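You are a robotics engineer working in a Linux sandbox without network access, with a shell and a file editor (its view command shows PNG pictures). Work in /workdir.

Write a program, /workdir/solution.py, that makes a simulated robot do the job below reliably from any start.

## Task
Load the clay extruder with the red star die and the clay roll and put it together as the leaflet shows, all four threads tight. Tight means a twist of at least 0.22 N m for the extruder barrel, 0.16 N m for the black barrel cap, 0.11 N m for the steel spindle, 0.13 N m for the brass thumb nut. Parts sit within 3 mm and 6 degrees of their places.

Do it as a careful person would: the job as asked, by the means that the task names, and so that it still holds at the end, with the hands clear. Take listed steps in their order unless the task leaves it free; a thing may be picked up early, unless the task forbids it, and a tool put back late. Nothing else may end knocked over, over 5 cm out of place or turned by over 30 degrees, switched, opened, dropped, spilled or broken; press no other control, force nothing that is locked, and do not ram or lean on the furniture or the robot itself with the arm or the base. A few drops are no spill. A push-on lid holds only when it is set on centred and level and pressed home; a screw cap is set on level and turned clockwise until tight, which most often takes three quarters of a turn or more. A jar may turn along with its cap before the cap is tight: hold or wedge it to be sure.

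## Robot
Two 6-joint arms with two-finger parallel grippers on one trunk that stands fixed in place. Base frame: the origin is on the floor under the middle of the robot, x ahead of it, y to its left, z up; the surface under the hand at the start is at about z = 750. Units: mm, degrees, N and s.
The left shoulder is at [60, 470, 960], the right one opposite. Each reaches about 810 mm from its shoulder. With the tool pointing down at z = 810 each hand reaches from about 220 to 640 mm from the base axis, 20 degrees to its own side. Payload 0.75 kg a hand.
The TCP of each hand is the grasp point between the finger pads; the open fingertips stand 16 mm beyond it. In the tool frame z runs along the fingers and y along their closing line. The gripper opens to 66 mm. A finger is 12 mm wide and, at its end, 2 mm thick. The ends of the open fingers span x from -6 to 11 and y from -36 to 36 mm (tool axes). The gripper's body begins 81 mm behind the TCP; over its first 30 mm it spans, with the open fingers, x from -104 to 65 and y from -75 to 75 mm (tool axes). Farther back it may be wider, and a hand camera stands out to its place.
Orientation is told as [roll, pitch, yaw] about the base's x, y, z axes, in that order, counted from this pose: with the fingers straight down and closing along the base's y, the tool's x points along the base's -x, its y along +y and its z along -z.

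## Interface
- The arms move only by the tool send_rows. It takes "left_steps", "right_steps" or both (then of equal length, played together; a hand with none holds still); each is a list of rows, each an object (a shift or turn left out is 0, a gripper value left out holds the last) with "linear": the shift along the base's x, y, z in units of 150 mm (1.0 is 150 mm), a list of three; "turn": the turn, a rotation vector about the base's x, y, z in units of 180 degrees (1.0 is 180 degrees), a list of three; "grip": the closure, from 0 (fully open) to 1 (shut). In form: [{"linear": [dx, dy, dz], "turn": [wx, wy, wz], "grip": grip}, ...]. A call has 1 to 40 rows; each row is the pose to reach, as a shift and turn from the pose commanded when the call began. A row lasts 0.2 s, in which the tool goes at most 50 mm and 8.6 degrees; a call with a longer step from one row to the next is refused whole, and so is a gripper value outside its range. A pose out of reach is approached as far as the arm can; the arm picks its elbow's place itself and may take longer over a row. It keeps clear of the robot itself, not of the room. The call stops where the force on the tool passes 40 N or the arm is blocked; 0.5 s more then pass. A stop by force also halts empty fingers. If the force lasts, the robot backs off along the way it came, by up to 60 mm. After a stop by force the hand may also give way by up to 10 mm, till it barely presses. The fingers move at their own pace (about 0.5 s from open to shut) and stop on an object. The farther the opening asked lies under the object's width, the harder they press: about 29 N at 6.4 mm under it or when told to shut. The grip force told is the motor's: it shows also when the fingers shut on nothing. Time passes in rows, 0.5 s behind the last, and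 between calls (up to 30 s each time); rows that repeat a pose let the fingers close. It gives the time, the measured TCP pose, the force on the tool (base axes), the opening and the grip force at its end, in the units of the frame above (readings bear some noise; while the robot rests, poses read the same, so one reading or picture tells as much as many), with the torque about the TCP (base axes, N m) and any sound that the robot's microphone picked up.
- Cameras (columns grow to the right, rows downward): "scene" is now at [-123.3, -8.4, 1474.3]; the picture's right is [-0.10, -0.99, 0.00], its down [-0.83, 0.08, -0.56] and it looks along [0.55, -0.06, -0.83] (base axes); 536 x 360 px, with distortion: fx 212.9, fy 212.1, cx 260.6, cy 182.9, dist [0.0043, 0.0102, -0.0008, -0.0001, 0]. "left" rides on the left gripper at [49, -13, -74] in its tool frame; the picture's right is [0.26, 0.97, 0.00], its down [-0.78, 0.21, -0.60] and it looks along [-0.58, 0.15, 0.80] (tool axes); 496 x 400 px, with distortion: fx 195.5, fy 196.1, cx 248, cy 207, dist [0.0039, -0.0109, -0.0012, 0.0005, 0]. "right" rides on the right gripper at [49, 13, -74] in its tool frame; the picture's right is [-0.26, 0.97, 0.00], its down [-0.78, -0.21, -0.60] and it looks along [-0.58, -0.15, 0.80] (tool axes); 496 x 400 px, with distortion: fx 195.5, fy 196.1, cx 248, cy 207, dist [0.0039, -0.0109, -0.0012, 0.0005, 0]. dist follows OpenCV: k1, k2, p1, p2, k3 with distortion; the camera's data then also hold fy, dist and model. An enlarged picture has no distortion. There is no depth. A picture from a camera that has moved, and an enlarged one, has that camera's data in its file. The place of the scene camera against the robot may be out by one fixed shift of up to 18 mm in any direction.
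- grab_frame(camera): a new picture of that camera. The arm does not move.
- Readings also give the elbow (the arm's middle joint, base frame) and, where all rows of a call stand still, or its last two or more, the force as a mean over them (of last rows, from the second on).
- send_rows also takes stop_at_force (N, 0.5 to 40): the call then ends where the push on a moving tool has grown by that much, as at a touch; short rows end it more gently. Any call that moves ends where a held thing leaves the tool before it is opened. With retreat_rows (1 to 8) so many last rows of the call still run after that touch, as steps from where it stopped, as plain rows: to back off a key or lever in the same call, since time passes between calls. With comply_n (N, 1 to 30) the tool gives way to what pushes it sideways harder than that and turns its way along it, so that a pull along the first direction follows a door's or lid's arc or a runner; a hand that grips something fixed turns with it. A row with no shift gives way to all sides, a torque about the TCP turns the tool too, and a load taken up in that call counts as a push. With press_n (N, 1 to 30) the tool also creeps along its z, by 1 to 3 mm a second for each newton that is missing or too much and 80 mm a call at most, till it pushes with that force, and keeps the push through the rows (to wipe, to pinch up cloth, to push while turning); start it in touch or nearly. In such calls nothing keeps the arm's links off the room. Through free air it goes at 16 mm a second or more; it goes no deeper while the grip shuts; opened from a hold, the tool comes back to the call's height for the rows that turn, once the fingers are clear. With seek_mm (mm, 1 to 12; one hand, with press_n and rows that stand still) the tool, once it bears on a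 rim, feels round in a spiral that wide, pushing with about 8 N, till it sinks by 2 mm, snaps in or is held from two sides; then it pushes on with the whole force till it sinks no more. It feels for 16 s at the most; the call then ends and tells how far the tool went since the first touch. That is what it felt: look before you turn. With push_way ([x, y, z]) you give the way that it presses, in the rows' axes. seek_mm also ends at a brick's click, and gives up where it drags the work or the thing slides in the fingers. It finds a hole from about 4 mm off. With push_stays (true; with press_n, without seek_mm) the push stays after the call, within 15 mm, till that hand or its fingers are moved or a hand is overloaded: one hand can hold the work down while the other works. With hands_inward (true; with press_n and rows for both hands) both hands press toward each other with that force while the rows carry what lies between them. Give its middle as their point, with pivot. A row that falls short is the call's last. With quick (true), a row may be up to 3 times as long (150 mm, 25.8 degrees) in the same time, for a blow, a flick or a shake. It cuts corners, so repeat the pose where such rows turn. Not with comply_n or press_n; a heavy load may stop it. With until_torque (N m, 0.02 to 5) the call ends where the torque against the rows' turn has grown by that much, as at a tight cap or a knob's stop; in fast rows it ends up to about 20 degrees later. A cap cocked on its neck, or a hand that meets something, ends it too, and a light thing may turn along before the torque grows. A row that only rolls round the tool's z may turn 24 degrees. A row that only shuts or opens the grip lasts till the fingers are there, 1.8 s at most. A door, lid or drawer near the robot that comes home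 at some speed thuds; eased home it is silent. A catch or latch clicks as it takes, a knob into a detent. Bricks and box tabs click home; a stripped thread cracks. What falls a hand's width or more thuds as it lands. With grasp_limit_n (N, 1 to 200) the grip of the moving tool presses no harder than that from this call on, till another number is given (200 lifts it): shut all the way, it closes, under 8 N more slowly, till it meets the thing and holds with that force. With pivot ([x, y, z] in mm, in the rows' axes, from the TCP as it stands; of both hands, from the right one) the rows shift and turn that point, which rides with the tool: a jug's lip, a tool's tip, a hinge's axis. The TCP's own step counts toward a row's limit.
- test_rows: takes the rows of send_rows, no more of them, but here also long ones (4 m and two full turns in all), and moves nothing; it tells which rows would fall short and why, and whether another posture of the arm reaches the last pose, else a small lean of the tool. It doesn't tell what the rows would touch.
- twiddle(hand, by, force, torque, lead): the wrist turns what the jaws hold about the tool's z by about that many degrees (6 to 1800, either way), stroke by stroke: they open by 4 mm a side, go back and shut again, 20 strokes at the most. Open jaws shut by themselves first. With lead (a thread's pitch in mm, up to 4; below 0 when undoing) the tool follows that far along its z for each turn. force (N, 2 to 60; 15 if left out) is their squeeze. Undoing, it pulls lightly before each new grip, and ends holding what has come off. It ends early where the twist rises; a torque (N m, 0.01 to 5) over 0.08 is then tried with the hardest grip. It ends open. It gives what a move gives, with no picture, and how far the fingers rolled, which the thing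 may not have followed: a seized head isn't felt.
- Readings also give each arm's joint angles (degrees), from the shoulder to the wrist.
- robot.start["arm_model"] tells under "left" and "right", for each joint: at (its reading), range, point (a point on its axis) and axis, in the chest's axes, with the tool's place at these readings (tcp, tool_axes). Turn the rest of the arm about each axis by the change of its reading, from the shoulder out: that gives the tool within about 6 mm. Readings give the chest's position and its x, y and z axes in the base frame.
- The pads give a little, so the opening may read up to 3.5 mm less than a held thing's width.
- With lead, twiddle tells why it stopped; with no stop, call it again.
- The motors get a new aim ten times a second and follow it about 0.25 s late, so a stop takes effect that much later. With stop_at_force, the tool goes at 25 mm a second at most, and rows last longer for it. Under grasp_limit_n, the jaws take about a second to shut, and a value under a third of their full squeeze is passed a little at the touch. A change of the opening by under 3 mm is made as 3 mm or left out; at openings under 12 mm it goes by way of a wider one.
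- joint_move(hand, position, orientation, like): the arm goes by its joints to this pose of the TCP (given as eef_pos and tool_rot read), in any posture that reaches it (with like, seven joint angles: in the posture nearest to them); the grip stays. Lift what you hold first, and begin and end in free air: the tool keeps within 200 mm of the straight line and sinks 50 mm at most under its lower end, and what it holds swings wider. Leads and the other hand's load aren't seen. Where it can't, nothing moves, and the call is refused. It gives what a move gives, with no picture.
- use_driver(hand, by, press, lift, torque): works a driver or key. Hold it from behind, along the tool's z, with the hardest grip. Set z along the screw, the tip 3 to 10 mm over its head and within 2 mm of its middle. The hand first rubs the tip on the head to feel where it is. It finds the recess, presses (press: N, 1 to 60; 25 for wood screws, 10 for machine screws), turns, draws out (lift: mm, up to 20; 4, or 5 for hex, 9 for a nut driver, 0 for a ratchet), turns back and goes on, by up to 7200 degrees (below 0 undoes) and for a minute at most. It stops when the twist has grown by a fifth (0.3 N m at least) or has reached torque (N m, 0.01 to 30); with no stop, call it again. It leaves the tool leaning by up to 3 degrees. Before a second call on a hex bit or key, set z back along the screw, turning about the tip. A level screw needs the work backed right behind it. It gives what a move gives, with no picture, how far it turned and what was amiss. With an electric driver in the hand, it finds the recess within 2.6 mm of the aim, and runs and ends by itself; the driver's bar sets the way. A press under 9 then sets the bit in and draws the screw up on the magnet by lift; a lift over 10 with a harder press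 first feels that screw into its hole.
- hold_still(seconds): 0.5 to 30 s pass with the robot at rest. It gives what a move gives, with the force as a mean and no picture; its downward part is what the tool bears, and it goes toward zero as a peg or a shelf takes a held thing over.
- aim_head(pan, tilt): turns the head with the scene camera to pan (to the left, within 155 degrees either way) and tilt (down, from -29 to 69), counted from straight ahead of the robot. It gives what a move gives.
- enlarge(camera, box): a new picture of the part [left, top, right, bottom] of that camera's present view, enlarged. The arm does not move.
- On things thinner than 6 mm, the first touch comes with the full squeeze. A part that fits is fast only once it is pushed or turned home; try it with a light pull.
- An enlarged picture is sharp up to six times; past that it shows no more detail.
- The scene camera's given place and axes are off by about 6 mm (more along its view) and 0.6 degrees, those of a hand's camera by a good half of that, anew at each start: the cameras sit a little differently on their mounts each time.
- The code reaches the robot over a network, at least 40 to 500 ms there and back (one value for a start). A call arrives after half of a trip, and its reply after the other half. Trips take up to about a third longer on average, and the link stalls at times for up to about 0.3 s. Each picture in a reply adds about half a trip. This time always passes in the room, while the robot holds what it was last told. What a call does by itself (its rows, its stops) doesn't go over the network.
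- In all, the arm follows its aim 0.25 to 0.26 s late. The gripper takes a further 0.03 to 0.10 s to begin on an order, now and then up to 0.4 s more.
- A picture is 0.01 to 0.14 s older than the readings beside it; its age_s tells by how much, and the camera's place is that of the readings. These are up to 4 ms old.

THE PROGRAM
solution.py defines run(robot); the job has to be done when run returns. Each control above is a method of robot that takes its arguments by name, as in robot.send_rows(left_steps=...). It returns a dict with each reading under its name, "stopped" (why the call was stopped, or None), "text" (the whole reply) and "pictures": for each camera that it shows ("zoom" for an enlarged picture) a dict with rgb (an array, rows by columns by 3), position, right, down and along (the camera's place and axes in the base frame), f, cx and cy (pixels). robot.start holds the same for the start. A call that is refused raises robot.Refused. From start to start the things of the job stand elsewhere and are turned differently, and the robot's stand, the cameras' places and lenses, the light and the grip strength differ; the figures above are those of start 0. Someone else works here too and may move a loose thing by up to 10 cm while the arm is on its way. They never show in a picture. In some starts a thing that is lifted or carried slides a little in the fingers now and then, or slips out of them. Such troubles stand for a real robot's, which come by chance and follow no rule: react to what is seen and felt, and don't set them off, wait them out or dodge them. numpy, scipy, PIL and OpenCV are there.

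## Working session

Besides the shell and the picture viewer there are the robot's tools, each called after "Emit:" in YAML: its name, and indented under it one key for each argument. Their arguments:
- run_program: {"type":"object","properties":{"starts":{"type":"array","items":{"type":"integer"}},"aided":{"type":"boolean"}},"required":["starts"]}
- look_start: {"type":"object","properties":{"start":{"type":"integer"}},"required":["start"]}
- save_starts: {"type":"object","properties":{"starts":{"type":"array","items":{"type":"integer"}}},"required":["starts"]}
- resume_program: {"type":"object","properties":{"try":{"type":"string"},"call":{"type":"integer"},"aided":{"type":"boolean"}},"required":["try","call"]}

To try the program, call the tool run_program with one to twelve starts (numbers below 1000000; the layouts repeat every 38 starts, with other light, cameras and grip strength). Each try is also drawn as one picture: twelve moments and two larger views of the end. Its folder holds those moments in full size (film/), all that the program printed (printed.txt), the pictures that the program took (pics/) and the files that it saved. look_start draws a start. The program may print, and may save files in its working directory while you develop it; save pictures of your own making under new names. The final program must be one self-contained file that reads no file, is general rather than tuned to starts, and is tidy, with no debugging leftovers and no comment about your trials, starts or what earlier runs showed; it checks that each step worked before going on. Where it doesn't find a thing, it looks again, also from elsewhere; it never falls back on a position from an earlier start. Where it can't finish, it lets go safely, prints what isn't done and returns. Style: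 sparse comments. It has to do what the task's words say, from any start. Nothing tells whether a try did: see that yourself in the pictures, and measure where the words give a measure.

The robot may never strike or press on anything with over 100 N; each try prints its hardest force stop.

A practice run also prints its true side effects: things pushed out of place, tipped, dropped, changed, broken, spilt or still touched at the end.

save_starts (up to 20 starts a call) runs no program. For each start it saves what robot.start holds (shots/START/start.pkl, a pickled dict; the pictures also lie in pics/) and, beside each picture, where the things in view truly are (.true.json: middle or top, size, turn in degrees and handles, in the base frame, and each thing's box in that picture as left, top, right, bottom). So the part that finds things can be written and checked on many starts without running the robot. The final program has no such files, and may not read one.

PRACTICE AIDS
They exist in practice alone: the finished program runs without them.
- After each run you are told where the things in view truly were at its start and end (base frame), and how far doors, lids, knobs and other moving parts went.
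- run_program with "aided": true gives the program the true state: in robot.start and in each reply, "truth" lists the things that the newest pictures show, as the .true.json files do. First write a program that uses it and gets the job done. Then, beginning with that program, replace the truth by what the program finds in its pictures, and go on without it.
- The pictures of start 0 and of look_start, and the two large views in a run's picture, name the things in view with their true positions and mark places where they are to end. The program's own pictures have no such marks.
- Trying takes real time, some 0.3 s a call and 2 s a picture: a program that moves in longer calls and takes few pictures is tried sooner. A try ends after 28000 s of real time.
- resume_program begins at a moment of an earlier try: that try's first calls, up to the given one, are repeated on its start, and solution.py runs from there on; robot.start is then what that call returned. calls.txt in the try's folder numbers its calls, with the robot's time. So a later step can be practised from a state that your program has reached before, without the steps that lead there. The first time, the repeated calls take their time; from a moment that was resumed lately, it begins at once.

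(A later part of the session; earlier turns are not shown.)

```bash
cd /workdir/dev; cp -r src src_v14pre; cat src/70_hands.py
```

```text
# ---------------------------------------------------------------- looking, reaching and gripping

RETREATS = ((20, 45, 0), (35, 30, 0), (45, 0, 0), (5, 50, 0), (25, 15, 0), (10, 20, 50), (5, 0, 70), (0, 30, 0),
            (15, 0, 0))
LIFTS = ((50, 0, 0), (45, 20, 0), (30, 0, 0), (25, 35, 0), (12, 0, 100))


def awkwardness(q):
    """What a posture costs; infinite where the arm cannot hold it."""
    with np.errstate(invalid="ignore", divide="ignore"):
        cost = (np.abs(q[..., 3]) / 120 + np.abs(q[..., 5]) / 240 + 25 / np.abs(q[..., 4]) + 20 / (q[..., 2] - 12)
                + 0.22 * np.maximum(39 - q[..., 2], 0) + 2 * ~within_limits(q, 9))
        return np.where(within_limits(q) & (np.abs(q[..., 4]) > 7) & (q[..., 2] > 23), cost, np.inf)


def nearest_turn(tools, T):
    return tools[np.einsum("nij,ij->n", tools[:, :3, :3], T[:3, :3]).argmax()]


def raised_by(tools, height, back=0.0):
    """Tool poses drawn back along the fingers and lifted within the plane between them."""
    closing = tools[..., :3, 1]
    moved = tools.copy()
    moved[..., :3, 3] += height * unit(UP - closing * closing[..., 2:]) - back * tools[..., :3, 2]
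    return moved


def sided_nut(view, place):
    """The nut's pose, or that turned over: its hole is chamfered at the foot, and its thread takes from there only."""
    eye = carry(inv(place), view.eye) - NUT.shape.middle
    facing, away = [place, place @ pose((0, 0, 13), (0, 180, 0))][::1 if eye[2] > 0 else -1]
    rim, face = (tones(view.sample(view.project(carry(facing, circle(r, 13, 48)[None, :, :3]))))[0] for r in (4.3, 5.9))
    note("chamfer", np.abs(rim - face).mean(), eye)
    return place if abs(eye[2]) < 0.25 * norm(eye) else away if np.abs(rim - face).mean() > 0.125 else facing


class Stance:
    """Tool poses that an arm can take one after the other, with the postures for them."""

    def __init__(self, arm, grip, cost, tools, joints):
        self.arm, self.grip, self.cost, self.tools, self.joints = arm, grip, cost, tools, joints


class Hands:
    """What both arms do with the things in the room."""

    def __init__(self, robot):
        self.link = Link(robot)
        self.head = Head(self.link)
        self.arms = Arm(self.link, "left"), Arm(self.link, "right")
        self.board = self.room = self.taken = self.perched = None
        self.built, self.sighted, self.blanks = [], {}, []

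    # ------------------------------------------------------------ getting ready

    def get_ready(self):
        retrying(self.start, (50, 56, 44, 50))

    def start(self, tilt):
        for arm in self.arms:
            if self.room is None:
                arm.swing(arm.home)
            else:
                self.park(arm)
        self.link.call("aim_head", pan=0, tilt=tilt)
        self.head.correction = np.eye(4)
        self.board = Board(self.head)
        self.room, self.built = Room(self.board.frame, self.arms), []
        self.survey(self.board.tiles)
        for arm in self.arms:
            self.calibrate(arm)
            self.park(arm)

    def over_board(self, arm, reach, swing, z, tilt=0, lean=0, roll=0):
        """Takes the hand over the board if it can get there."""
        swing += (arm.side * -self.board.frame[1, 3]) / 12
        out = pose(shoulder(arm.side) * [1, 1, 0], (0, 0, -arm.side * swing))
        turn = spin(1, tilt) @ spin(0, arm.side * lean) @ TOOL_DOWN @ spin(2, arm.side * roll)
        q = np.clip(arm.postures(out @ shift(reach, 0, z) @ turn)[0], JOINT_LOW + 8, JOINT_HIGH - 8)
        free = np.isfinite(q).all() and self.room.arm_gaps(arm, q, arm.width, self.room.obstacles(arm))[0] > 14
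        if free:
            self.go(arm, q)
            arm.rest()
        return free

    def calibrate(self, arm):
        """The hand's camera finds itself over the board from many postures."""
        arm.sightings = []
        for lookout in ((400, 35, 950, 0, 0, 0), (480, 50, 940, -25, 0, 70), (430, 25, 930, 10, 15, -80),
                        (500, 45, 960, 0, -15, 150), (620, 55, 940, -40, 0, -150), (520, 30, 920, -15, 25, 30),
                        (450, 55, 930, -10, -25, -40), (500, 45, 915, 0, 0, -130), (600, 50, 930, -40, -10, 110),
                        (560, 45, 950, -55, 0, 175), (540, 35, 940, -35, 0, 0), (470, 45, 950, -20, 10, -10)):
            if self.over_board(arm, *lookout):
                found = self.board.locate(arm.wide(), len(arm.sightings) < 3)
                note("cal", arm.name, None if found is None else np.r_[turn_between(arm.camera_now(), found[0]), found[0][:3, 3] - arm.camera_now()[:3, 3]])
                if found is not None:
                    arm.learn(*found)
        if len(arm.sightings) < 5:
            raise Trouble(f"the {arm.name} camera cannot find itself over the board")

    # ------------------------------------------------------------ finding things

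    def surveyor(self, tiles):
        view = top_view(tiles, self.board.frame)
        return Survey(self.room, view, self.board.colour(view))

    def move_assembly(self, change):
        for kind in self.built:
            self.room.places[kind] = change @ self.room.places[kind]

    def survey(self, tiles=None):
        """Finds the stand and the loose things with the scene camera."""
        if tiles is None:
            self.make_way(self.head)
            tiles = self.board.tiles_of(self.head)
        survey, places = self.surveyor(tiles), self.room.places
        if not self.built:
            survey.find_leaflet()
            score, stand = survey.find(STAND)
            note("survey", STAND, score, stand)
            if score < 0.4:
                raise Trouble("the stand is not to be seen")
            places[STAND], self.built = stand @ spin(2, 180 * faces_back(survey.view, [], stand)), [STAND]
        else:
            survey.screens += [(kind.shape, places[kind]) for kind in self.built[1:]]
            score, stand = survey.judge(STAND, places[STAND])
            del survey.screens[len(self.room.fixed):]
            if score < 0.45:
                score, stand = survey.find(STAND)
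            note("survey", STAND, score, stand)
            if score > 0.4:
                moved = inv(places[STAND]) @ stand
                moved = shift(*moved[:2, 3]) @ spin(2, wrap(heading(moved[:, 0]), 180))
                self.move_assembly(places[STAND] @ moved @ inv(places[STAND]))
        kept = {kind: T for kind, T in places.items() if kind in self.built or kind is self.perched}
        for kind, T in kept.items():
            survey.explain(kind.shape, T)
        found = survey.find_all([kind for kind in LOOSE if kind not in kept], 0.3)
        for kind, T in self.sighted.items():
            if kind in found and kind.distance(T, found[kind]) < 20:
                found[kind] = T
        self.room.places = {**kept, **found}
        return survey

    def seek(self, kind):
        """(score, pose) of a thing sought all over the table and on the stand, at last through the hands' cameras."""
        best = (0.0, None)
        for camera, swing in [(self.head, None)] + list(itertools.product(self.arms, (55, 25))):
            if best[0] > 0.6:
                break
            known = self.room.things([kind, STAND]) + self.blanks
            if swing is not None:
                self.make_way(camera)
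                if not self.over_board(camera, 390, swing, 1040, -12):
                    continue
                known += finger_screens(camera.tool, camera.width)
            survey = self.surveyor(self.board.tiles_of(camera, wide=True))
            survey.screens.append((STAND.shape, self.room.places[STAND]))
            for shape, T in known:
                survey.explain(shape, T)
            best = max(best, survey.find(kind), key=first)
            note("seek", kind, best[0])
        return best

    def screens(self, arm, but=(), tool=None):
        tool = arm.tool if tool is None else tool
        solids = finger_screens(tool, arm.width) + self.room.things(but)
        if arm.held is not None and arm.held.kind not in but:
            solids.append((arm.held.kind.shape, tool @ inv(arm.held.tool)))
        return solids

    def look(self, camera, kind, places, span, focus=None):
        """An enlarged picture that takes in a thing, or a part of it, within span of these places."""
        points = np.concatenate([carry(T, kind.shape.corners if focus is None else focus) for T in places])
        points = np.concatenate([points + span * way for way in np.r_[np.eye(3), -np.eye(3)[:2]]])
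        if camera is self.head:
            return Look(camera.close_up(points) or camera.wide(), self.room.things([kind]))
        camera.rest()
        view, screens = camera.close_up(points) or camera.wide(), self.screens(camera, [kind])
        if camera.held is not None and camera.held.kind is kind:
            return Look(view, screens, view.pose[:3, 2], camera.tool[:3, :3])
        return Look(view, screens)

    def viewpoint(self, arm, kind, focus, near):
        """Goes to a posture close to the given one from which the hand's camera sees that part of the thing."""
        T = self.room.places[kind]
        middle = carry(T, focus.mean(0))
        edges = kind.shape.edges[:, :3]
        edges = carry(T, edges[((edges >= focus.min(0)) & (edges <= focus.max(0))).all(1)][::3])
        facing = heading(arm.tool_at(near)[:3, 2] + 0.1 * unit(middle - shoulder(arm.side)))
        tools = []
        for turn, down, aside, low, distance in itertools.product(
                (0, -25, 25), (25, 40, 55), (0, -30, 30), (0, 15, 28), (105, 140, 190)):
            sight = spin(2, facing + turn)[:3, :3] @ spin(1, down)[:3, 0]
            level = spin(2, facing + turn + aside) @ spin(1, down - low - 53) @ TOOL_DOWN
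            tools.append(pose(middle - sight * distance - level[:3, :3] @ arm.mount[:3, 3]) @ level)
        tools = np.array(tools)
        q = arm.postures(tools)
        cost = awkwardness(q) + np.nan_to_num(np.abs(q - near) @ [2, 2, 2, 1, 1, 1]) / 100
        cost += norm(tools[:, :3, 3] - middle)[:, None] / 60
        solids, lens, best = self.room.obstacles(arm), copy.copy(arm.lens), (np.inf, None)
        for index in zip(*np.unravel_index(np.argsort(cost, axis=None), cost.shape)):
            if cost[index] >= best[0]:
                break
            tool = tools[index[0]]
            lens.pose = tool @ arm.mount
            if lens.margin(lens.project(middle)) < 45:
                continue
            total = cost[index] + 8 * (1 - in_sight(lens, edges, self.screens(arm, [kind], tool)).mean())
            if total < best[0] and self.room.arm_gaps(arm, q[index], arm.width, solids, arm.load())[0] > 8:
                total += 0 if self.room.passable(arm, near, q[index], [near, q[index]], 10) else 4
                best = min(best, (total, q[index]), key=first)
        if best[1] is None:
            raise Trouble(f"no place from which to look at the {kind.name}")
        arm.trail.append(near)
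        self.go(arm, best[1])

    def refit(self, look, kind, place):
        """(support, pose) of a thing thought to lie there; where it fits badly, other ways of lying are tried."""
        shape, middle = kind.shape, carry(place, kind.shape.middle)
        flat = self.room.edge_near(middle, shape.radius + 5) is None and kind is not self.perched
        tilt = 0.3 if flat and abs(place[2, 2]) > 0.99 else 5
        yaws = (0,) if kind.upright(place) else (0, -3, 3, -6, 6, -10, 10)
        guesses = [nudged(place, turn=(0, 0, yaw), about=middle) for yaw in yaws]
        best = look.find(shape, guesses, 12, (tilt, tilt, 4, 5, 5, 0.8 if flat else 3))
        propped = [kind.resting(tilt) for tilt in range(12, 180, 13)]
        for rests, tips, enough, least in ((kind.rests, (-9, 8, 16, 25, 35, 46), 0.85, 0.6), (propped, (), 0.55, 0.7)):
            if best[0] < enough and kind is not self.perched:
                guesses = kind.lyings(middle, rests)
                guesses += self.room.tipped(guesses, middle, shape.radius + 5, tips)
                guesses = [shift(z=-self.room.clearance(shape, T)[0]) @ T for T in guesses]
                other = look.find(shape, guesses, 15, (5, 5, 5, 5, 5, 1 if flat else 2))
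                best = other if other[0] > max(best[0] + 0.1, least) else best
        return best

    def sight(self, arm, kind):
        """Finds a loose thing anew with the hand's camera; tells whether it is where it was thought to be."""
        place, rival = self.room.places.pop(kind), LOOKALIKES.get(kind)
        self.sighted.pop(kind, None)
        look = self.look(arm, kind, [place], 14)
        support, seen = self.refit(look, kind, place)
        if rival is not None and rival not in self.built:
            rival_support, rival_seen = self.refit(look, rival, place)
            if rival_support > max(support + 0.04, 0.6):
                if rival in self.room.places:
                    self.room.places[kind] = self.room.places[rival]
                self.room.places[rival] = self.sighted[rival] = rival_seen
                raise Trouble(f"that is the {rival.name}, not the {kind.name}")
        if support < 0.5:
            self.perched = None
            self.blanks.append((kind.shape, place))
            raise Trouble(f"the {kind.name} is not where it was")
        self.room.places[kind] = self.sighted[kind] = seen = sided_nut(look.view, seen) if kind is NUT else seen
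        return kind.distance(seen, place) < 8 and angle_between(seen[:3, 2], place[:3, 2]) < 5

    # ------------------------------------------------------------ moving

    def stance(self, arm, grip, paths, solids, extra=0.0):
        """The best of these paths of tool poses, or None."""
        q = np.moveaxis(arm.postures(paths), 2, 1)
        cost = awkwardness(q).max(-1) + np.reshape(extra, (-1, 1))
        with np.errstate(invalid="ignore"):
            cost[~(np.abs(np.diff(q, axis=2)).max((2, 3)) < 55)] = np.inf
        best = None
        for index in zip(*np.unravel_index(np.argsort(cost, axis=None), cost.shape)):
            if cost[index] >= (np.inf if best is None else best.cost):
                break
            gap = self.room.arm_gaps(arm, q[index], grip.opening, solids).min()
            total = cost[index] + 0.5 * max(3 - gap, 0) + 3 * max(-gap, 0)
            if gap > (-6 if grip is arm.held else -3) and (best is None or total < best.cost):
                best = Stance(arm, grip, total, paths[index[0]], q[index])
        return best

    def go(self, arm, q):
        for stop in self.room.route(arm, q):
            arm.trail.append(arm.joints)
            arm.swing(stop)

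    def park(self, arm):
        if not arm.parked:
            self.go(arm, arm.home)

    def make_way(self, camera):
        for arm in self.arms:
            if arm is not camera:
                self.park(arm)

    def back_off(self, arm, moves):
        """Draws the hand away by the freest of the moves (up, back, level back); tells how far it fell short."""
        solids, tool, ways = self.room.obstacles(arm), arm.tool, []
        for rank, (height, back, level) in enumerate(moves):
            goal = nudged(raised_by(tool, height, back), -level * unit(tool[:3, 2] * [1, 1, 0]))
            try:
                path = np.array(arm.line_path(goal, arm.joints, 8))
            except Trouble:
                continue
            gaps = self.room.arm_gaps(arm, path, arm.width, solids, arm.load())
            crowding = -2 * min(gaps.min(), 0) - 0.8 * min(gaps[-1], 12)
            ways.append((rank / 2 + crowding + min(awkwardness(path).max(), 20) / 2, path))
        if not ways:
            return 0.0
        path = min(ways, key=first)[1]
        arm.follow(path)
        return norm((arm.tool_at(path[-1]) - arm.tool)[:3, 3])

    # ------------------------------------------------------------ taking and leaving

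    def pickings(self, arm, grip, place):
        """How the arm can come to this grip on a thing at that place, or None."""
        kind = grip.kind
        tools = place @ kind.turns @ grip.tool
        paths = np.stack([raised_by(tools, 20, 40), raised_by(tools, 12), tools], 1)
        solids = self.room.obstacles(arm, [kind], parked=True) + [(kind.shape, place)]
        return self.stance(arm, grip, paths, solids, angle_between(tools[:, :3, 2], -UP) / 60)

    def pick(self, stance):
        arm, grip, kind = stance.arm, stance.grip, stance.grip.kind
        self.make_way(arm)
        arm.grip(grip.opening)
        self.go(arm, stance.joints[0])
        for _ in range(2):
            if self.sight(arm, kind):
                break
            stance = self.pickings(arm, grip, self.room.places[kind])
            if stance is None:
                raise Trouble(f"the {kind.name} needs another grip")
            self.go(arm, stance.joints[0])
        turns = spin(2, np.arange(0, 360, kind.period or 1))
        tool = nearest_turn(self.sighted.pop(kind) @ turns @ grip.tool, stance.tools[-1])
        arm.line(raised_by(tool, 18))
        arm.settle(raised_by(tool, 12), 1.5)
        arm.line(raised_by(tool, 2), 5)
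        arm.settle(tool, 1.2, upright=0.6)
        self.perched = None
        arm.grip(0, grasp_limit_n=kind.squeeze)
        note("shut", arm.width, arm.reading("gripper_force"))
        if not -6 < arm.width - grip.width < 2.5:
            raise Trouble(f"the fingers missed the {kind.name}")
        arm.held, self.taken = grip.measured(arm.tool, tool @ inv(grip.tool)), stance
        del self.room.places[kind]
        self.lift(arm)
        self.check_hold(arm)

    def scrape_clear(self, kind):
        """Draws a thing away from an edge under which it lies too close for a finger."""
        corners, ways = carry(self.room.places[kind], kind.shape.corners), []
        edge = self.room.edge_near(corners.mean(0), kind.shape.radius)
        beyond = np.zeros(1) if edge is None else carry(inv(edge), corners)[:, 0]
        for arm, blade in itertools.product(self.arms, BLADES if beyond.min() < 11 and beyond.mean() > 0 else ()):
            paths = [[edge @ shift(x, 0, z) @ turn @ blade.tool for x, z in ((-14, 30), (-14, 2), (10, 2))]
                     for turn in spin(2, np.arange(0, 360, 30))]
            ways.append(self.stance(arm, blade, np.array(paths), self.room.obstacles(arm, [kind], True), blade.cost))
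        if not any(ways):
            raise Trouble(f"neither hand can take the {kind.name}")
        stance = min(filter(None, ways), key=lambda way: way.cost)
        arm, tool = stance.arm, stance.tools[1]
        self.make_way(arm)
        arm.grip(0)
        self.go(arm, stance.joints[0])
        arm.settle(nudged(tool, 4 * UP), 1.5, upright=0.6)
        stroke = [(0, 0), (0, -3), (0, -6), *((x, -6) for x in range(0, 25, 2)), (24, -6), (19, 5), (14, 20), (14, 35)]
        arm.trace([nudged(tool, x * edge[:3, 0] + z * UP) for x, z in stroke])
        arm.grip(Arm.OPEN)
        self.sighted.pop(kind, None)

    def lift(self, arm):
        short = self.back_off(arm, LIFTS)
        note("lift", short)
        if short > 18:
            self.let_go(arm, arm.held.opening)
            raise Trouble("what the hand took does not come free")

    def measure_hold(self, arm, doubt=0.1):
        """Sees how the thing sits in the fingers; tells whether it could. A large slip has to be seen more clearly."""
        kind, best = arm.held.kind, (0.0, None)
        slight = [(angle, 0) for angle in (0, -4, 4, -9, 9)]
        large = [*itertools.product((0, -4, 4), (0, -4, 4, -8, 8)), *itertools.product(range(-60, 61, 5), [0])]
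        for slips, span, handicap in ((slight, 5, 0.0), (large, 14, doubt)):
            if best[0] < 0.8:
                along, closing, pads = arm.camera_now()[:3, 2], arm.tool[:3, 1], arm.tool[:3, 3]
                guesses = [nudged(arm.carried, depth * along, angle * closing, pads) for angle, depth in slips]
                look = self.look(arm, kind, guesses, span)
                support, place = look.find(kind.shape, guesses, span, (2.5, 5, 2.5, 2.5, 1.2, 2.5))
                best = max(best, (support - handicap, arm.held.measured(arm.tool, place)), key=first)
        if best[0] > 0.52:
            arm.held = best[1]
        return best[0] > 0.52

    def check_hold(self, arm):
        """The slide is seen end on, where edges behind it can feign a slip: that has to show from two places."""
        arm.rest()
        before = arm.held
        if not (before.fits(arm.width) and self.measure_hold(arm)):
            raise Trouble(f"the {before.kind.name} is not in the fingers as it should be")
        if before.kind is SLIDE and before.slip(arm.held) > 6:
            slipped, arm.held = arm.held, before
            self.back_off(arm, LIFTS[2:4])
            arm.held = min(arm.held, slipped, key=before.slip) if self.measure_hold(arm) else slipped
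            note("slip?", before.slip(slipped), before.slip(arm.held))

    def let_go(self, arm, width):
        arm.relax()
        if arm.held is not None:
            self.room.places[arm.held.kind] = arm.carried
        arm.grip(width, grasp_limit_n=200)
        arm.held = None
        self.back_off(arm, RETREATS)

    def restings(self, kind):
        """(cost, pose) for the ways in which a thing can rest at free spots that are handy for both arms."""
        spots = carry(self.board.frame, plane_grid(BOARD_HALF - 35, 25.0, 12.0).reshape(-1, 3))
        room = self.room.gaps(spots[:, None], kind.shape.radius, self.room.fixed + self.room.things([kind]), 120.0)
        reach = np.maximum(*(norm((spots - shoulder(arm.side))[:, :2]) for arm in self.arms))
        cost = np.where(room > 5, reach - 3 * np.minimum(room, 45), np.inf)
        for _ in range(7):
            if np.isfinite(cost).any():
                spot = spots[cost.argmin()]
                cost[norm(spots - spot) < 60] = np.inf
                for rank, rest in enumerate(kind.firm_rests):
                    for yaw in [0] if kind.upright(rest) else range(0, kind.period or 360, 30):
                        yield 2.0 * rank, pose(spot - [0, 0, 12], (0, 0, yaw)) @ rest

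    def put_down(self, stance):
        """Makes up for a slip in the fingers, unless that would take the hand into something."""
        arm, planned, kind = stance.arm, stance.tools[-1], stance.grip.kind
        self.go(arm, arm.posture_near(nudged(planned, (0, 0, 35)), stance.joints[-1]))
        self.measure_hold(arm)
        turns = spin(2, np.arange(0, 360, kind.period or 1))
        tool = nearest_turn(planned @ inv(stance.grip.tool) @ turns @ arm.held.tool, planned)
        q = arm.posture_near(tool, stance.joints[-1])
        if np.isnan(q).any() or self.room.arm_gaps(arm, q, arm.width, self.room.obstacles(arm))[0] < -8:
            tool = nudged(planned, -min(self.room.clearance(kind.shape, planned @ inv(arm.held.tool))[0], 0) * UP)
            note("put down as planned", tool[2, 3] - planned[2, 3])
        arm.line(nudged(tool, (0, 0, 12)), 8)
        arm.settle(nudged(tool, (0, 0, 8)), 2.0)
        for depth in (1.5, 2.5, 4):
            arm.line(nudged(tool, (0, 0, -depth)), 3)
            if arm.tool[2, 3] < tool[2, 3] + 1:
                break
        self.let_go(arm, stance.grip.opening)

    def lay_aside(self, arm):
        self.lift(arm)
        ways = [(cost, self.pickings(arm, arm.held, place)) for cost, place in self.restings(arm.held.kind)]
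        self.put_down(min([(cost + s.cost, s) for cost, s in ways if s], key=first, default=(0, self.taken))[1])

    def free_hand(self, arm, tries):
        """Puts down what is still held, unless it is stuck, and draws the hand back."""
        for _ in range(2):
            if arm.held is not None:
                arm.rest()
                if arm.width < 4:
                    arm.held = None
                else:
                    with contextlib.suppress(Trouble):
                        self.lay_aside(arm)
        if arm.held is not None or (tries < 3 and not arm.parked):
            self.let_go(arm, min(arm.width + 16, Arm.OPEN))
        self.park(arm)

    def free_hands(self):
        for arm in self.arms:
            retrying(functools.partial(self.free_hand, arm), range(5))
```

```bash
cd /workdir/dev; cat src/80_job.py
```

```text
# ---------------------------------------------------------------- the job

class Step:
    """Heights are those of the part's foot over the stand's: where it enters, is let go and ends.

    Fingers that come within `rim` of the axis land on the host. `slips` long strokes finish a slow-rising thread."""

    def __init__(self, kind, host, focus, entry, rest, seat, turns=0, torque=0.0, twists=(), slips=0, rim=0.0):
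        self.kind, self.host, self.focus, self.rim = kind, host, block_corners(*focus), rim
        self.entry, self.rest, self.seat = entry, rest, seat
        self.turns, self.torque, self.twists, self.slips = turns, torque, twists, slips
        self.period = 90 if kind is HANDLE else kind.period


LEANS = (0, -15, 15, -28, -40, -52, -62, -75, -90)
STEPS = [Step(DIE, STAND, (-22, 22, -22, 22, 0, 19), 74, 66, 66, rim=23),
         Step(BARREL, DIE, (-20, 20, -20, 20, 65, 93), 84, 68, 62.2, 3, 0.22, grips(52, 13, 7, LEANS)),
         Step(CLAY, BARREL, (-15, 15, -15, 15, 50, 57), 154, 115, 84, rim=23),
         Step(PISTON, BARREL, (-15, 15, -15, 15, 10, 25), 154, 141.5, 140),
         Step(CAP, BARREL, (-25, 25, -25, 25, 18, 41), 154, 149, 143, 3, 0.16, grips(48, 18, 9, LEANS)),
         Step(SPINDLE, CAP, (-16, 16, -16, 16, 36, 73), 183, 170.6, 164.6, 4, 0.11, grips(30, 43, 6, LEANS)),
         Step(HANDLE, SPINDLE, (-56, 56, -12, 12, 0, 13), 236.5, 213.5, 213.5),
         Step(NUT, SPINDLE, (-14, 14, -14, 14, 0, 14), 236.5, 231, 225, 6, 0.13, grips(27, 9, 5, LEANS), 3),
         Step(SLIDE, STAND, (-56, 56, -28, 28, 0, 17), 21, 12, 12)]
FOCUS = {STAND: block_corners(-35, 35, -30, 30, 55, 76), **{step.kind: step.focus for step in STEPS}}
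STANDING = (0.2, 0.2, 2.5, 4, 4, 0.5)
RAILS = block_corners(-62, 62, -62, 62, 0, 22)
SLIDE_END = pose((0, -15, 0), (0, 0, 90))
SLIDE_WAYS = (((-80, 28), (-80, 8), (-45, 8), (-12, 8), (0, 0)), ((-98, 28), (-98, 15), (-45, 15), (7, 15), (0, 0)))


def groping(count, height):
    """Moves (x, y, z, twist) for a part caught at that height: a hop to the next spot of a spiral, and a rub there."""
    x, y = 1.05 * np.sqrt(count - 1) * np.array([np.cos(2.4 * count), np.sin(2.4 * count)])
    hop = [(x, y, height + z, 0) for z in (4, 4, 2, 0, -2)] if count > 1 else []
    turns = np.linspace(0, 2 * np.pi, 17)[1:]
    sway = 2.5 * np.sqrt(np.abs(np.sin(turns / 2)))
    z, twist = max(height - 4.5, -4), min(3 + count, 6)
    return hop + [(x + r * np.cos(1.5 * a), y + r * np.sin(1.5 * a), z, twist * np.sin(2 * a))
                  for r, a in zip(sway, turns)]


class Job(Hands):
    def __init__(self, robot):
        super().__init__(robot)
        self.square = self.to_turn = 0.0
        self.free_torques, self.tried, self.unseen = [], [], []

    def goal(self, kind, height):
        return self.room.places[STAND] @ shift(z=height) @ (SLIDE_END if kind is SLIDE else spin(2, self.square))

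    def turned(self, tools, angle, centre=None):
        centre = self.room.places[STAND][:3, 3] if centre is None else centre
        return pose(centre) @ spin(2, angle) @ pose(-centre) @ tools

    # ------------------------------------------------------------ planning

    def placings(self, arm, grip, step):
        """How the arm can bring a part in this grip to its place, or None."""
        solids = self.room.obstacles(arm, [step.kind], parked=True)
        places = self.goal(step.kind, step.rest) @ spin(2, np.arange(0, 360, step.period or 6))
        tools = places @ grip.tool
        if step.kind is SLIDE:
            paths = np.array([[T @ shift(x, 0, z) @ grip.tool for x, z in way] for T, way in zip(places, SLIDE_WAYS)])
            return self.stance(arm, grip, np.concatenate([paths, raised_by(tools, 8, 30)[:, None]], 1), solids, (0, 5))
        paths = np.stack([shift(z=step.entry - step.rest + 18) @ tools, tools, raised_by(tools, 20, 40)], 1)
        twisting = awkwardness(arm.postures(self.turned(tools, -45))).min(-1) if step.turns else 0.0
        return self.stance(arm, grip, paths, solids, 0.5 * np.minimum(twisting, 4))

    def ways_to_pick(self, place, choices):
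        """(cost, stance) for each of the choices (cost, arm, grip) that can take a thing there, best first."""
        ways = [(cost, self.pickings(arm, grip, place)) for cost, arm, grip in choices]
        return sorted([(cost + stance.cost, stance) for cost, stance in ways if stance], key=first)

    def plan(self, step):
        """How to take the part, if at all, and where to put it down first if it cannot go straight to its place."""
        kind, place = step.kind, self.room.places[step.kind]
        anyhow = [(grip.cost + self.tried.count((arm, grip)), arm, grip) for arm in self.arms for grip in kind.grips]
        placings = [(cost, self.placings(arm, grip, step)) for cost, arm, grip in anyhow if grip not in kind.spare]
        finals = sorted([(cost + 2 * s.cost, s.arm, s.grip) for cost, s in placings if s], key=first)
        if not finals:
            raise Trouble(f"neither hand can put the {kind.name} in its place")
        best = min([(cost, stance, None) for cost, stance in self.ways_to_pick(place, finals)],
                   key=first, default=(np.inf, None, None))
        firsts = self.ways_to_pick(place, anyhow)[:8] if best[0] > finals[0][0] + 9 else []
        for extra, between in self.restings(kind) if firsts else ():
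            downs = self.ways_to_pick(between, [(cost + extra + 4, s.arm, s.grip) for cost, s in firsts])
            if downs and downs[0][0] + finals[0][0] + 1 < best[0]:
                cost, down = downs[0]
                nexts = self.ways_to_pick(between, finals[:14])
                cost += nexts[0][0] if nexts else 60
                if cost < best[0]:
                    best = (cost, next(s for _, s in firsts if (s.arm, s.grip) == (down.arm, down.grip)), down)
        note("plan", kind, best[0], finals[0][0], *((best[1].arm.name, best[1].grip.pitch, best[1].grip.tool[:3, 3]) if best[1] else ()), best[2] and best[2].tools[-1][:3, 3])
        return best[1:]

    def strokes(self, step):
        """The arm and grip with the longest easy stroke: a stance whose poses run clockwise."""
        best = None
        for arm, grip in itertools.product(self.arms, step.twists):
            solids = self.room.obstacles(arm, [step.kind], parked=True)
            tools = self.goal(step.kind, step.seat) @ spin(2, -np.arange(0, 360, 5)) @ grip.tool
            high = shift(z=step.rest - step.seat) @ tools
            postures = [arm.postures(T).swapaxes(0, 1) for T in (tools, high, raised_by(high, 20, 40))]
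            for q, upper, away in zip(*postures):
                cost = np.maximum.reduce([awkwardness(q), awkwardness(upper), awkwardness(away)])
                cost[~(np.abs(np.roll(q, -1, 0) - q).max(1) < 14)] = np.inf
                good = np.isfinite(cost)
                if good.any():
                    cost[good] += np.where(self.room.arm_gaps(arm, q[good], grip.opening, solids) > 0.5, 0, np.inf)
                for count in (25, 19, 15, 11, 8, 6):
                    runs = (np.arange(72)[:, None] + np.arange(count)) % 72
                    total = cost[runs].max(1) + grip.cost / 2 + 45 / count + self.tried.count((arm, grip))
                    if total.min() < (np.inf if best is None else best.cost):
                        run = runs[total.argmin()]
                        best = Stance(arm, grip, total.min(), tools[run], q[run])
        if best is None:
            raise Trouble(f"neither hand can turn the {step.kind.name}")
        note("strokes", best.arm.name, best.grip.pitch, best.cost, 5 * len(best.tools) - 5, best.joints[0], best.joints[-1])
        return best

    # ------------------------------------------------------------ looking at the assembly

    def find_axis(self, arm, kind, near):
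        """Looks at a part of the assembly and moves the whole to where that is seen."""
        self.viewpoint(arm, kind, FOCUS[kind], near)
        place, middle = self.room.places[kind], FOCUS[kind].mean(0)
        support, seen = self.look(arm, kind, [place], 7, FOCUS[kind]).find(kind.shape, [place], 7, STANDING)
        if support < 0.45:
            raise Trouble(f"the {kind.name} is not where it should be")
        self.move_assembly(shift(*(carry(seen, middle) - carry(place, middle))[:2]))

    def find_rails(self, arm, near):
        """Fits the stand's foot, and makes sure at which end of the rails the stop is."""
        self.viewpoint(arm, STAND, RAILS, near)
        stand = self.room.places[STAND]
        look = self.look(arm, STAND, [stand], 9, RAILS)
        support, seen = look.find(STAND.shape, [stand @ spin(2, yaw) for yaw in (0, -2, 2, -4, 4)], 7, STANDING)
        if support < 0.45:
            raise Trouble("the stand's rails are not to be seen")
        self.move_assembly(seen @ inv(stand))
        if self.perched is None and faces_back(look.view, look.screens, seen):
            self.room.places[STAND] = seen @ spin(2, 180)
            raise Trouble("the stand faces the other way")

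    def find_square(self, arm):
        """Sees how the spindle's square is turned."""
        look = self.look(arm, SPINDLE, [self.room.places[SPINDLE]], 2, SQUARE.corners)
        _, place = look.fit(SPINDLE.shape, self.room.places[SPINDLE], (0.2, 0.2, 0.2, 1, 1, 1), (1.5, 0.8, 0.45))
        fits = [look.fit(SQUARE, place @ spin(2, yaw), (0.1, 0.1, 8, 0.6, 0.6, 0.6), (1, 0.6, 0.4, 0.25, 0.25))
                for yaw in range(0, 90, 6)]
        support, seen = max(fits, key=first)
        note("square", support, wrap(heading((inv(self.goal(SPINDLE, 0)) @ seen)[:3, 0]), 90), heading(seen[:3, 0]), truth(self, SPINDLE))
        if support > 0.6:
            self.square += wrap(heading((inv(self.goal(SPINDLE, 0)) @ seen)[:3, 0]), 90)

    def find_slide(self):
        """(support, pose) of the slide near the rails, by what it hides of the stand and the board."""
        place = self.room.places[STAND]
        look = self.look(self.head, STAND, [place], 25, RAILS)
        look.screens = self.room.things([STAND, SLIDE])
        view, stand = look.view, look.find(STAND.shape, [place], 5, STANDING)[1]
        points = carry(stand, plane_grid((70, 115), 1.0, 13.0)).reshape(-1, 3)
        on_board = (np.abs(carry(inv(self.board.frame), points)[:, :2]) < BOARD_HALF - 12).all(1)
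        points = points[on_board & in_sight(view, points, look.screens + [(STAND.shape, stand)])]
        pale = view.sample(view.project(points)[None], paints(view.rgb, self.board.colour(view))["pale"])[0]

        def covered(T):
            return pale[SLIDE.shape.hides(carry(inv(T), points), carry(inv(T), view.eye), -0.6)]

        seen = stand @ shift(z=12) @ SLIDE_END
        along, aside = [shift(x) for x in range(-45, 10)], [shift(y=y) for y in range(-8, 9)]
        turns, finely = spin(2, np.arange(-12, 12.1, 1.5)), [shift(x / 2) for x in range(-8, 9)]
        for moves in (along, turns, aside, turns, aside, finely):
            seen = max((seen @ move for move in moves), key=lambda T: np.sum(covered(T) - 0.4))
        return covered(seen).sum() / max(len(covered(seen)), 500), place @ inv(stand) @ seen

    def hues(self, view, T):
        """The log ratios red/green and green/blue over a patch round this pose, by the scene camera."""
        return true_tones(view.sample(view.project(carry(T, plane_grid((9, 9), 1.0, 0.0)))), self.board.wood)[1:]

    def seen_in_place(self, step):
        """(support, pose) of a part on the assembly by the scene camera; clay and piston are told by colour alone."""
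        kind, goal = step.kind, self.goal(step.kind, step.seat)
        if kind is SLIDE:
            return self.find_slide()
        if kind in (CLAY, PISTON):
            barrel = self.room.places[BARREL]
            red, yellow = self.hues(self.look(self.head, BARREL, [barrel], 0).view, barrel @ shift(z=92))
            return np.mean((yellow > red / 5.5) & (yellow < red) if kind is CLAY else yellow >= red), goal
        goal = self.room.places[kind] if kind in self.built else goal
        turns = range(0, kind.period or 1, 5)
        guesses = [goal @ pose((0, 0, z), (0, 0, yaw)) for z in (0, -2, 2, 4, 6, 8, 10, 12) for yaw in turns]
        look = self.look(self.head, kind, guesses, 5)
        support, seen = look.find(kind.shape, guesses, 1.5, (0.5, 0.5, 3, 0.7, 0.7, 2))
        if kind is DIE:
            support *= np.mean(self.hues(look.view, seen @ shift(z=18))[0] > 0.15)
        return support, seen

    def check_not_fallen(self, kind, found, least=0.6):
        """A part that should be in its place but is more clearly found elsewhere is loose again."""
        note("fallen?", kind, found[0], least)
        if found[0] > least:
            self.built.remove(kind)
            self.room.places[kind] = found[1]
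            raise Trouble(f"the {kind.name} did not stay in its place")

    def inspect(self, step):
        """Checks that a part which the hand has left is in its place."""
        kind = step.kind
        self.survey()
        support, seen = self.seen_in_place(step)
        off = inv(self.goal(kind, step.seat)) @ seen
        note("inspect", kind, support, off[:3, 3], heading(off[:, 0]), truth(self, kind))
        askew = kind is SLIDE and (not -2.2 < off[0, 3] < 4 or abs(off[1, 3]) > 3.5 or abs(heading(off[:, 0])) > 6)
        if support < 0.5:
            self.check_not_fallen(kind, self.seek(kind))
            self.unseen.append(kind)
        elif askew or off[2, 3] > {DIE: 5.5, HANDLE: 6.5}.get(kind, np.inf):
            self.built.remove(kind)
            self.room.places[kind], self.perched = seen, kind if off[0, 3] > -38 else None
            raise Trouble(f"the {kind.name} is not seated")

    def take_stock(self, step):
        """After a mishap the part may have fallen off its place, or into it."""
        kind, survey = step.kind, self.survey()
        if kind in self.built:
            support = self.seen_in_place(step)[0]
            found = self.seek(kind) if support < 0.6 else survey.find(kind)
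            self.check_not_fallen(kind, found, min(support + 0.1, 0.6) if step.turns else 0.6)
        elif kind is not self.perched and survey.scores.get(kind, 0.0) < 0.6:
            support, seen = self.seen_in_place(step)
            note("in place?", kind, support)
            if support > 0.66:
                self.count_in(step, seen if kind is HANDLE else self.goal(kind, step.seat))

    def count_in(self, step, place):
        self.built.append(step.kind)
        self.room.places[step.kind] = place @ shift(z=step.seat - (inv(self.room.places[STAND]) @ place)[2, 3])
        self.to_turn, self.free_torques = 360.0 * step.turns, []

    # ------------------------------------------------------------ putting in

    def placing(self, arm, grip, step):
        stance = self.placings(arm, grip, step)
        if stance is None:
            raise Trouble(f"the {step.kind.name} cannot be put in place as it is held")
        return stance

    def fetch(self, step):
        """Takes the part in a grip in which it can go in, by way of the board if need be; gives the arm."""
        kind = step.kind
        for _ in range(4):
            score = self.survey().scores.get(kind, 0.0)
            if kind is not self.perched and score < (0.55 if len(self.tried) > 1 else 0.3):
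                score, place = self.seek(kind)
                if score < 0.35:
                    raise Trouble(f"the {kind.name} is nowhere to be seen")
                self.room.places[kind] = place
            taking, down = self.plan(step)
            if taking is None:
                self.scrape_clear(kind)
                continue
            self.tried.append((taking.arm, taking.grip))
            if down is None and kind is SLIDE:
                self.make_way(taking.arm)
                self.find_rails(taking.arm, self.placing(taking.arm, taking.grip, step).joints[0])
            self.pick(taking)
            if down is None:
                return taking.arm
            self.put_down(down)
        raise Trouble(f"no good grip on the {kind.name} was found")

    def bring(self, arm, step):
        """Takes the held part to just before its place; gives the tool's poses on the way in."""
        if step.kind is not SLIDE:
            self.find_axis(arm, step.host, self.placing(arm, arm.held, step).joints[0])
        if step.kind is HANDLE:
            self.find_square(arm)
        stance = self.placing(arm, arm.held, step)
        note("placing", stance.cost, stance.joints[1])
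        self.go(arm, stance.joints[0])
        self.check_hold(arm)
        return stance.tools[:-1] @ inv(stance.grip.tool) @ arm.held.tool

    def insert(self, arm, tool, depth):
        """Lowers the held part by `depth` to the tool's pose, groping where it catches; gives that pose as felt."""
        foot = inv(arm.held.tool)[:3, 3]

        def off():
            return carry(arm.tool, foot) - carry(tool, foot)

        for above, stride in ((8, 6), (4, 3)):
            if off()[2] > depth + above + 1:
                arm.line(nudged(tool, (0, 0, depth + above)), stride)
        arm.settle(nudged(tool, (0, 0, depth + 2.5)), 0.9, foot)
        note("over", off(), turn_between(tool, arm.tool))
        catches, lowest = 0, off()[2]
        home, inside = min(depth / 4, 3), 4 if arm.held.kind is HANDLE else max(depth - 5, 4)
        while lowest > 1.2 and catches < (1 if lowest < home else 2 if lowest < 2.5 else 4 if lowest < inside else 14):
            if catches:
                moves = groping(catches, lowest)
            else:
                moves = [(0, 0, z, 0) for z in np.linspace(lowest, max(lowest - 7, -3), 4)[1:]]
            arm.trace([nudged(tool, move[:3], move[3] * UP, carry(tool, foot)) for move in moves])
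            note("down", catches, off(), turn_between(tool, arm.tool), arm.reading("force"))
            if off()[2] > max(lowest - 1.5, 1.2):
                catches += 1
                continue
            lowest = off()[2]
            if catches:
                tool = nudged(tool, off() * [0.8, 0.8, 0], turn_between(tool, arm.tool) * UP, carry(tool, foot))
            catches = 0
        return tool

    @staticmethod
    def let_settle(arm):
        """Opens the fingers for a moment, so that the part lies flat on what is under it."""
        arm.relax()
        arm.follow([arm.width + 7, 0])
        if not arm.held.fits(arm.width):
            raise Trouble(f"the fingers lost the {arm.held.kind.name}")

    @staticmethod
    def draw_out(arm, way):
        for T in way[:-1][1::-1]:
            arm.line(T, 8)

    def push_slide(self, arm, way):
        """Takes the slide in just over the rails, sets it down and pushes it to the stop midway between them."""
        stand, foot = self.room.places[STAND], inv(arm.held.tool)[:3, 3]
        aside, onward = stand[:3, 0], stand[:3, 1]
        for number, T in enumerate(way[1:4]):
            arm.line(T, 7)
            if (T - arm.tool)[:3, 3] @ onward > 9:
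                self.draw_out(arm, way)
                raise Trouble("the slide catches on its way in")
            if number < 2:
                arm.settle(T, 1.8, foot, 0.5)
        lift = way[3][2, 3] - way[4][2, 3]
        tool = self.insert(arm, nudged(way[3], -lift * UP), lift - 3.5)
        self.let_settle(arm)
        reached = steer = 0.0
        for pushed in range(0, 34, 4):
            shares = np.r_[np.linspace(0, 1, 9)[1:], 1]
            sways = steer + 1.5 * np.sin(2 * np.pi * shares) * (pushed < 8)
            arm.trace([nudged(tool, (pushed + 4 * share) * onward + sway * aside - 2 * UP)
                       for share, sway in zip(shares, sways)])
            before, reached = reached, (arm.tool - tool)[:3, 3] @ onward
            steer = np.clip(steer - 0.9 * (inv(stand) @ arm.carried)[0, 3], -3.5, 3.5)
            note("slide", pushed + 4, reached, (inv(self.room.places[STAND]) @ arm.carried)[:3, 3], arm.reading("force"), truth(self, SLIDE))
            if pushed and reached < min(before + 1.5, pushed - 5):
                break
        arm.trace(2 * [nudged(tool, (reached + 5.5) * onward + steer * aside - UP)])
        return way[-1]

    def is_in(self, arm, step, goal, depth):
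        """Whether the part in the fingers has gone far enough to be let go."""
        if step.kind is not SLIDE:
            self.measure_hold(arm, 0.22 if step.kind is PISTON else 0.1)
        off = inv(goal) @ arm.carried
        tilt = angle_between(off[:3, 2], UP)
        note("rest", off[:3, 3], tilt, truth(self, step.kind))
        if step.kind is SLIDE and abs(off[0, 3]) > 10:
            return False
        return off[2, 3] < np.clip(0.48 * depth, 3.5, 6) and tilt < 11 and arm.held.fits(arm.width)

    def put_in(self, arm, step):
        kind = step.kind
        for _ in range(3):
            way, depth = self.bring(arm, step), step.entry - step.rest
            fingers = carry(arm.held.tool, hand_points(arm.width)[0])
            short = depth - fingers[norm(fingers[:, :2]) < step.rim, 2].min(initial=depth)
            note("short", short)
            if kind is SLIDE:
                tool = self.push_slide(arm, way)
            else:
                tool = self.insert(arm, shift(z=short) @ way[-1], depth - short)
                arm.relax()
            goal = tool @ inv(arm.held.tool)
            if self.is_in(arm, step, goal, depth - short):
                break
            self.draw_out(arm, way)
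        else:
            raise Trouble(f"the {kind.name} does not go in")
        width, middle = arm.width + 9 if kind is PISTON else arm.held.opening, carry(arm.carried, kind.shape.middle)
        arm.held = None
        self.count_in(step, goal)
        if step.turns:
            self.room.places[kind] = goal
            self.start_thread(arm, middle)
        elif kind is SLIDE:
            arm.grip(width)
        self.let_go(arm, width)

    # ------------------------------------------------------------ screwing

    def swing_path(self, arm, q, tool, start, end, centre=None):
        """Postures for the tool turned about the assembly's axis, as far as the arm can follow."""
        path = []
        for T in self.turned(tool, np.linspace(start, end, int(abs(end - start) / 7.6) + 2)[1:], centre):
            last, q = q, arm.posture_near(T, q)
            if not (np.isfinite(awkwardness(q)) and np.abs(q - last).max() < 30):
                break
            path.append(q)
        return path or [arm.joints]

    def start_thread(self, arm, centre):
        """Turns the part a little in the grip that brought it, as far as there is room."""
        before = arm.tool
        path = [arm.joints] + self.swing_path(arm, arm.joints, shift(z=-2) @ before, 0, -75, centre)
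        gaps = self.room.arm_gaps(arm, path, arm.width + 16, self.room.obstacles(arm, self.built))
        arm.follow(path[:np.r_[gaps < min(gaps[0] - 1, 4), True].argmax()])
        self.to_turn += turn_between(before, arm.tool)[2]

    def thread_height(self, step):
        return step.seat + (step.rest - step.seat) * max(self.to_turn, 0) / (360 * step.turns)

    def turns_due(self, step, span, slip, felt):
        """Long strokes while the thread is known to run free, then short ones till the twist is felt."""
        while self.to_turn > -25 or not self.tight(step, felt):
            if self.to_turn < -500:
                self.to_turn = 0.0
                raise Trouble(f"the {step.kind.name} does not get tight")
            yield min(self.to_turn - 20, span) if self.to_turn > 40 and felt[-1] < step.torque else 10.0
        yield from step.slips * [min(span, slip)]

    def screw(self, step):
        kind, stance = step.kind, self.strokes(step)
        arm, grip, span = stance.arm, stance.grip, 5.0 * (len(stance.tools) - 1)
        self.tried.append((arm, grip))
        self.make_way(arm)
        arm.grip(grip.opening)
        start = inv(self.goal(kind, step.seat)) @ stance.tools[0]
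        self.room.places[kind] = self.goal(kind, self.thread_height(step))
        self.find_axis(arm, kind, stance.joints[0])
        tool = self.room.places[kind] @ start
        self.go(arm, arm.line_path(raised_by(tool, 20, 40), stance.joints[0], 99)[-1])
        arm.line(raised_by(tool, 3, 3), 8)
        arm.settle(tool, 2.0, upright=0.6)
        angle, lift, felt = 0.0, 0.0, [0.0, 0.0]
        for turn in self.turns_due(step, span, min(25 + 0.6 * abs(grip.pitch), 50), felt):
            path = []
            if angle == 0 or angle + turn > span:
                tool = self.goal(kind, self.thread_height(step) + lift) @ start
                path = self.swing_path(arm, arm.joints, tool, -angle, 0)
                path, angle = [grip.opening] + path + path[-1:] + [0], 0.0
            q = path[-2] if path else arm.joints
            turning = self.swing_path(arm, q, shift(z=-1.5) @ tool, -angle, -angle - turn)
            arm.follow(path + turning + 2 * turning[-1:])
            if not grip.fits(arm.width):
                raise Trouble(f"the {kind.name} is not between the fingers")
            angle, self.to_turn = angle + turn, self.to_turn - turn
            off = (arm.tool - self.turned(self.goal(kind, self.thread_height(step)) @ start, -angle))[:3, 3]
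            if path:
                lift = np.clip(lift - 0.4 * off[2], -5, 5)
            if self.to_turn < -25 and norm(off[:2]) > 10:
                break  # so tight that the stand goes along
            torque = arm.reading("ft_torque")[2]
            felt.append(torque - np.median(self.free_torques) if len(self.free_torques) > 2 else 0.0)
            if felt[-1] < 0.4 * step.torque + 0.03 and self.to_turn > -80:
                self.free_torques.append(torque)
            note("stroke", self.to_turn, arm.width, torque, felt[-1], off, truth(self, kind, arm.name) if self.to_turn < 25 else "")
        arm.grip(grip.opening)
        self.let_go(arm, grip.opening)
        self.to_turn, self.room.places[kind] = 0.0, self.goal(kind, step.seat)
        if kind is SPINDLE:
            self.find_axis(arm, kind, arm.joints)
            self.find_square(arm)

    def tight(self, step, felt):
        """Whether the last torques, less the arm's own friction, show a tight thread. They ebb before they are read."""
        needed = step.torque
        return (felt[-1] > 2 * needed + 0.15 or (len(felt) > 5 and np.mean(felt[-4:]) > needed + 0.04)
                or (len(felt) > 12 and np.mean(felt[-10:]) > 0.6 * needed and max(felt[-10:]) > needed + 0.03)
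                or (self.to_turn < -300 and np.mean(felt[-25:]) > 0.35 * needed))

    def finish(self, step):
        """Does a step, anew after each mishap."""
        def attempt(again):
            if again:
                self.free_hands()
                self.take_stock(step)
            if step.kind not in self.built:
                self.put_in(self.fetch(step), step)
            if step.turns:
                self.screw(step)
            self.inspect(step)

        self.tried, self.blanks = [], []
        retrying(attempt, range(9))


def run(robot):
    job, to_do = Job(robot), list(STEPS)
    try:
        job.get_ready()
        while to_do:
            job.finish(to_do[0])
            del to_do[0]
        if job.unseen:
            print(f"All steps were made, but not seen in place: {', '.join(kind.name for kind in job.unseen)}.")
        else:
            print("The extruder is loaded and put together.")
    except Trouble as trouble:
        print(f"Stopped, because {trouble}. Not done: {', '.join(step.kind.name for step in to_do)}.")
    if job.room is not None:
        with contextlib.suppress(Trouble):
            job.free_hands()
```

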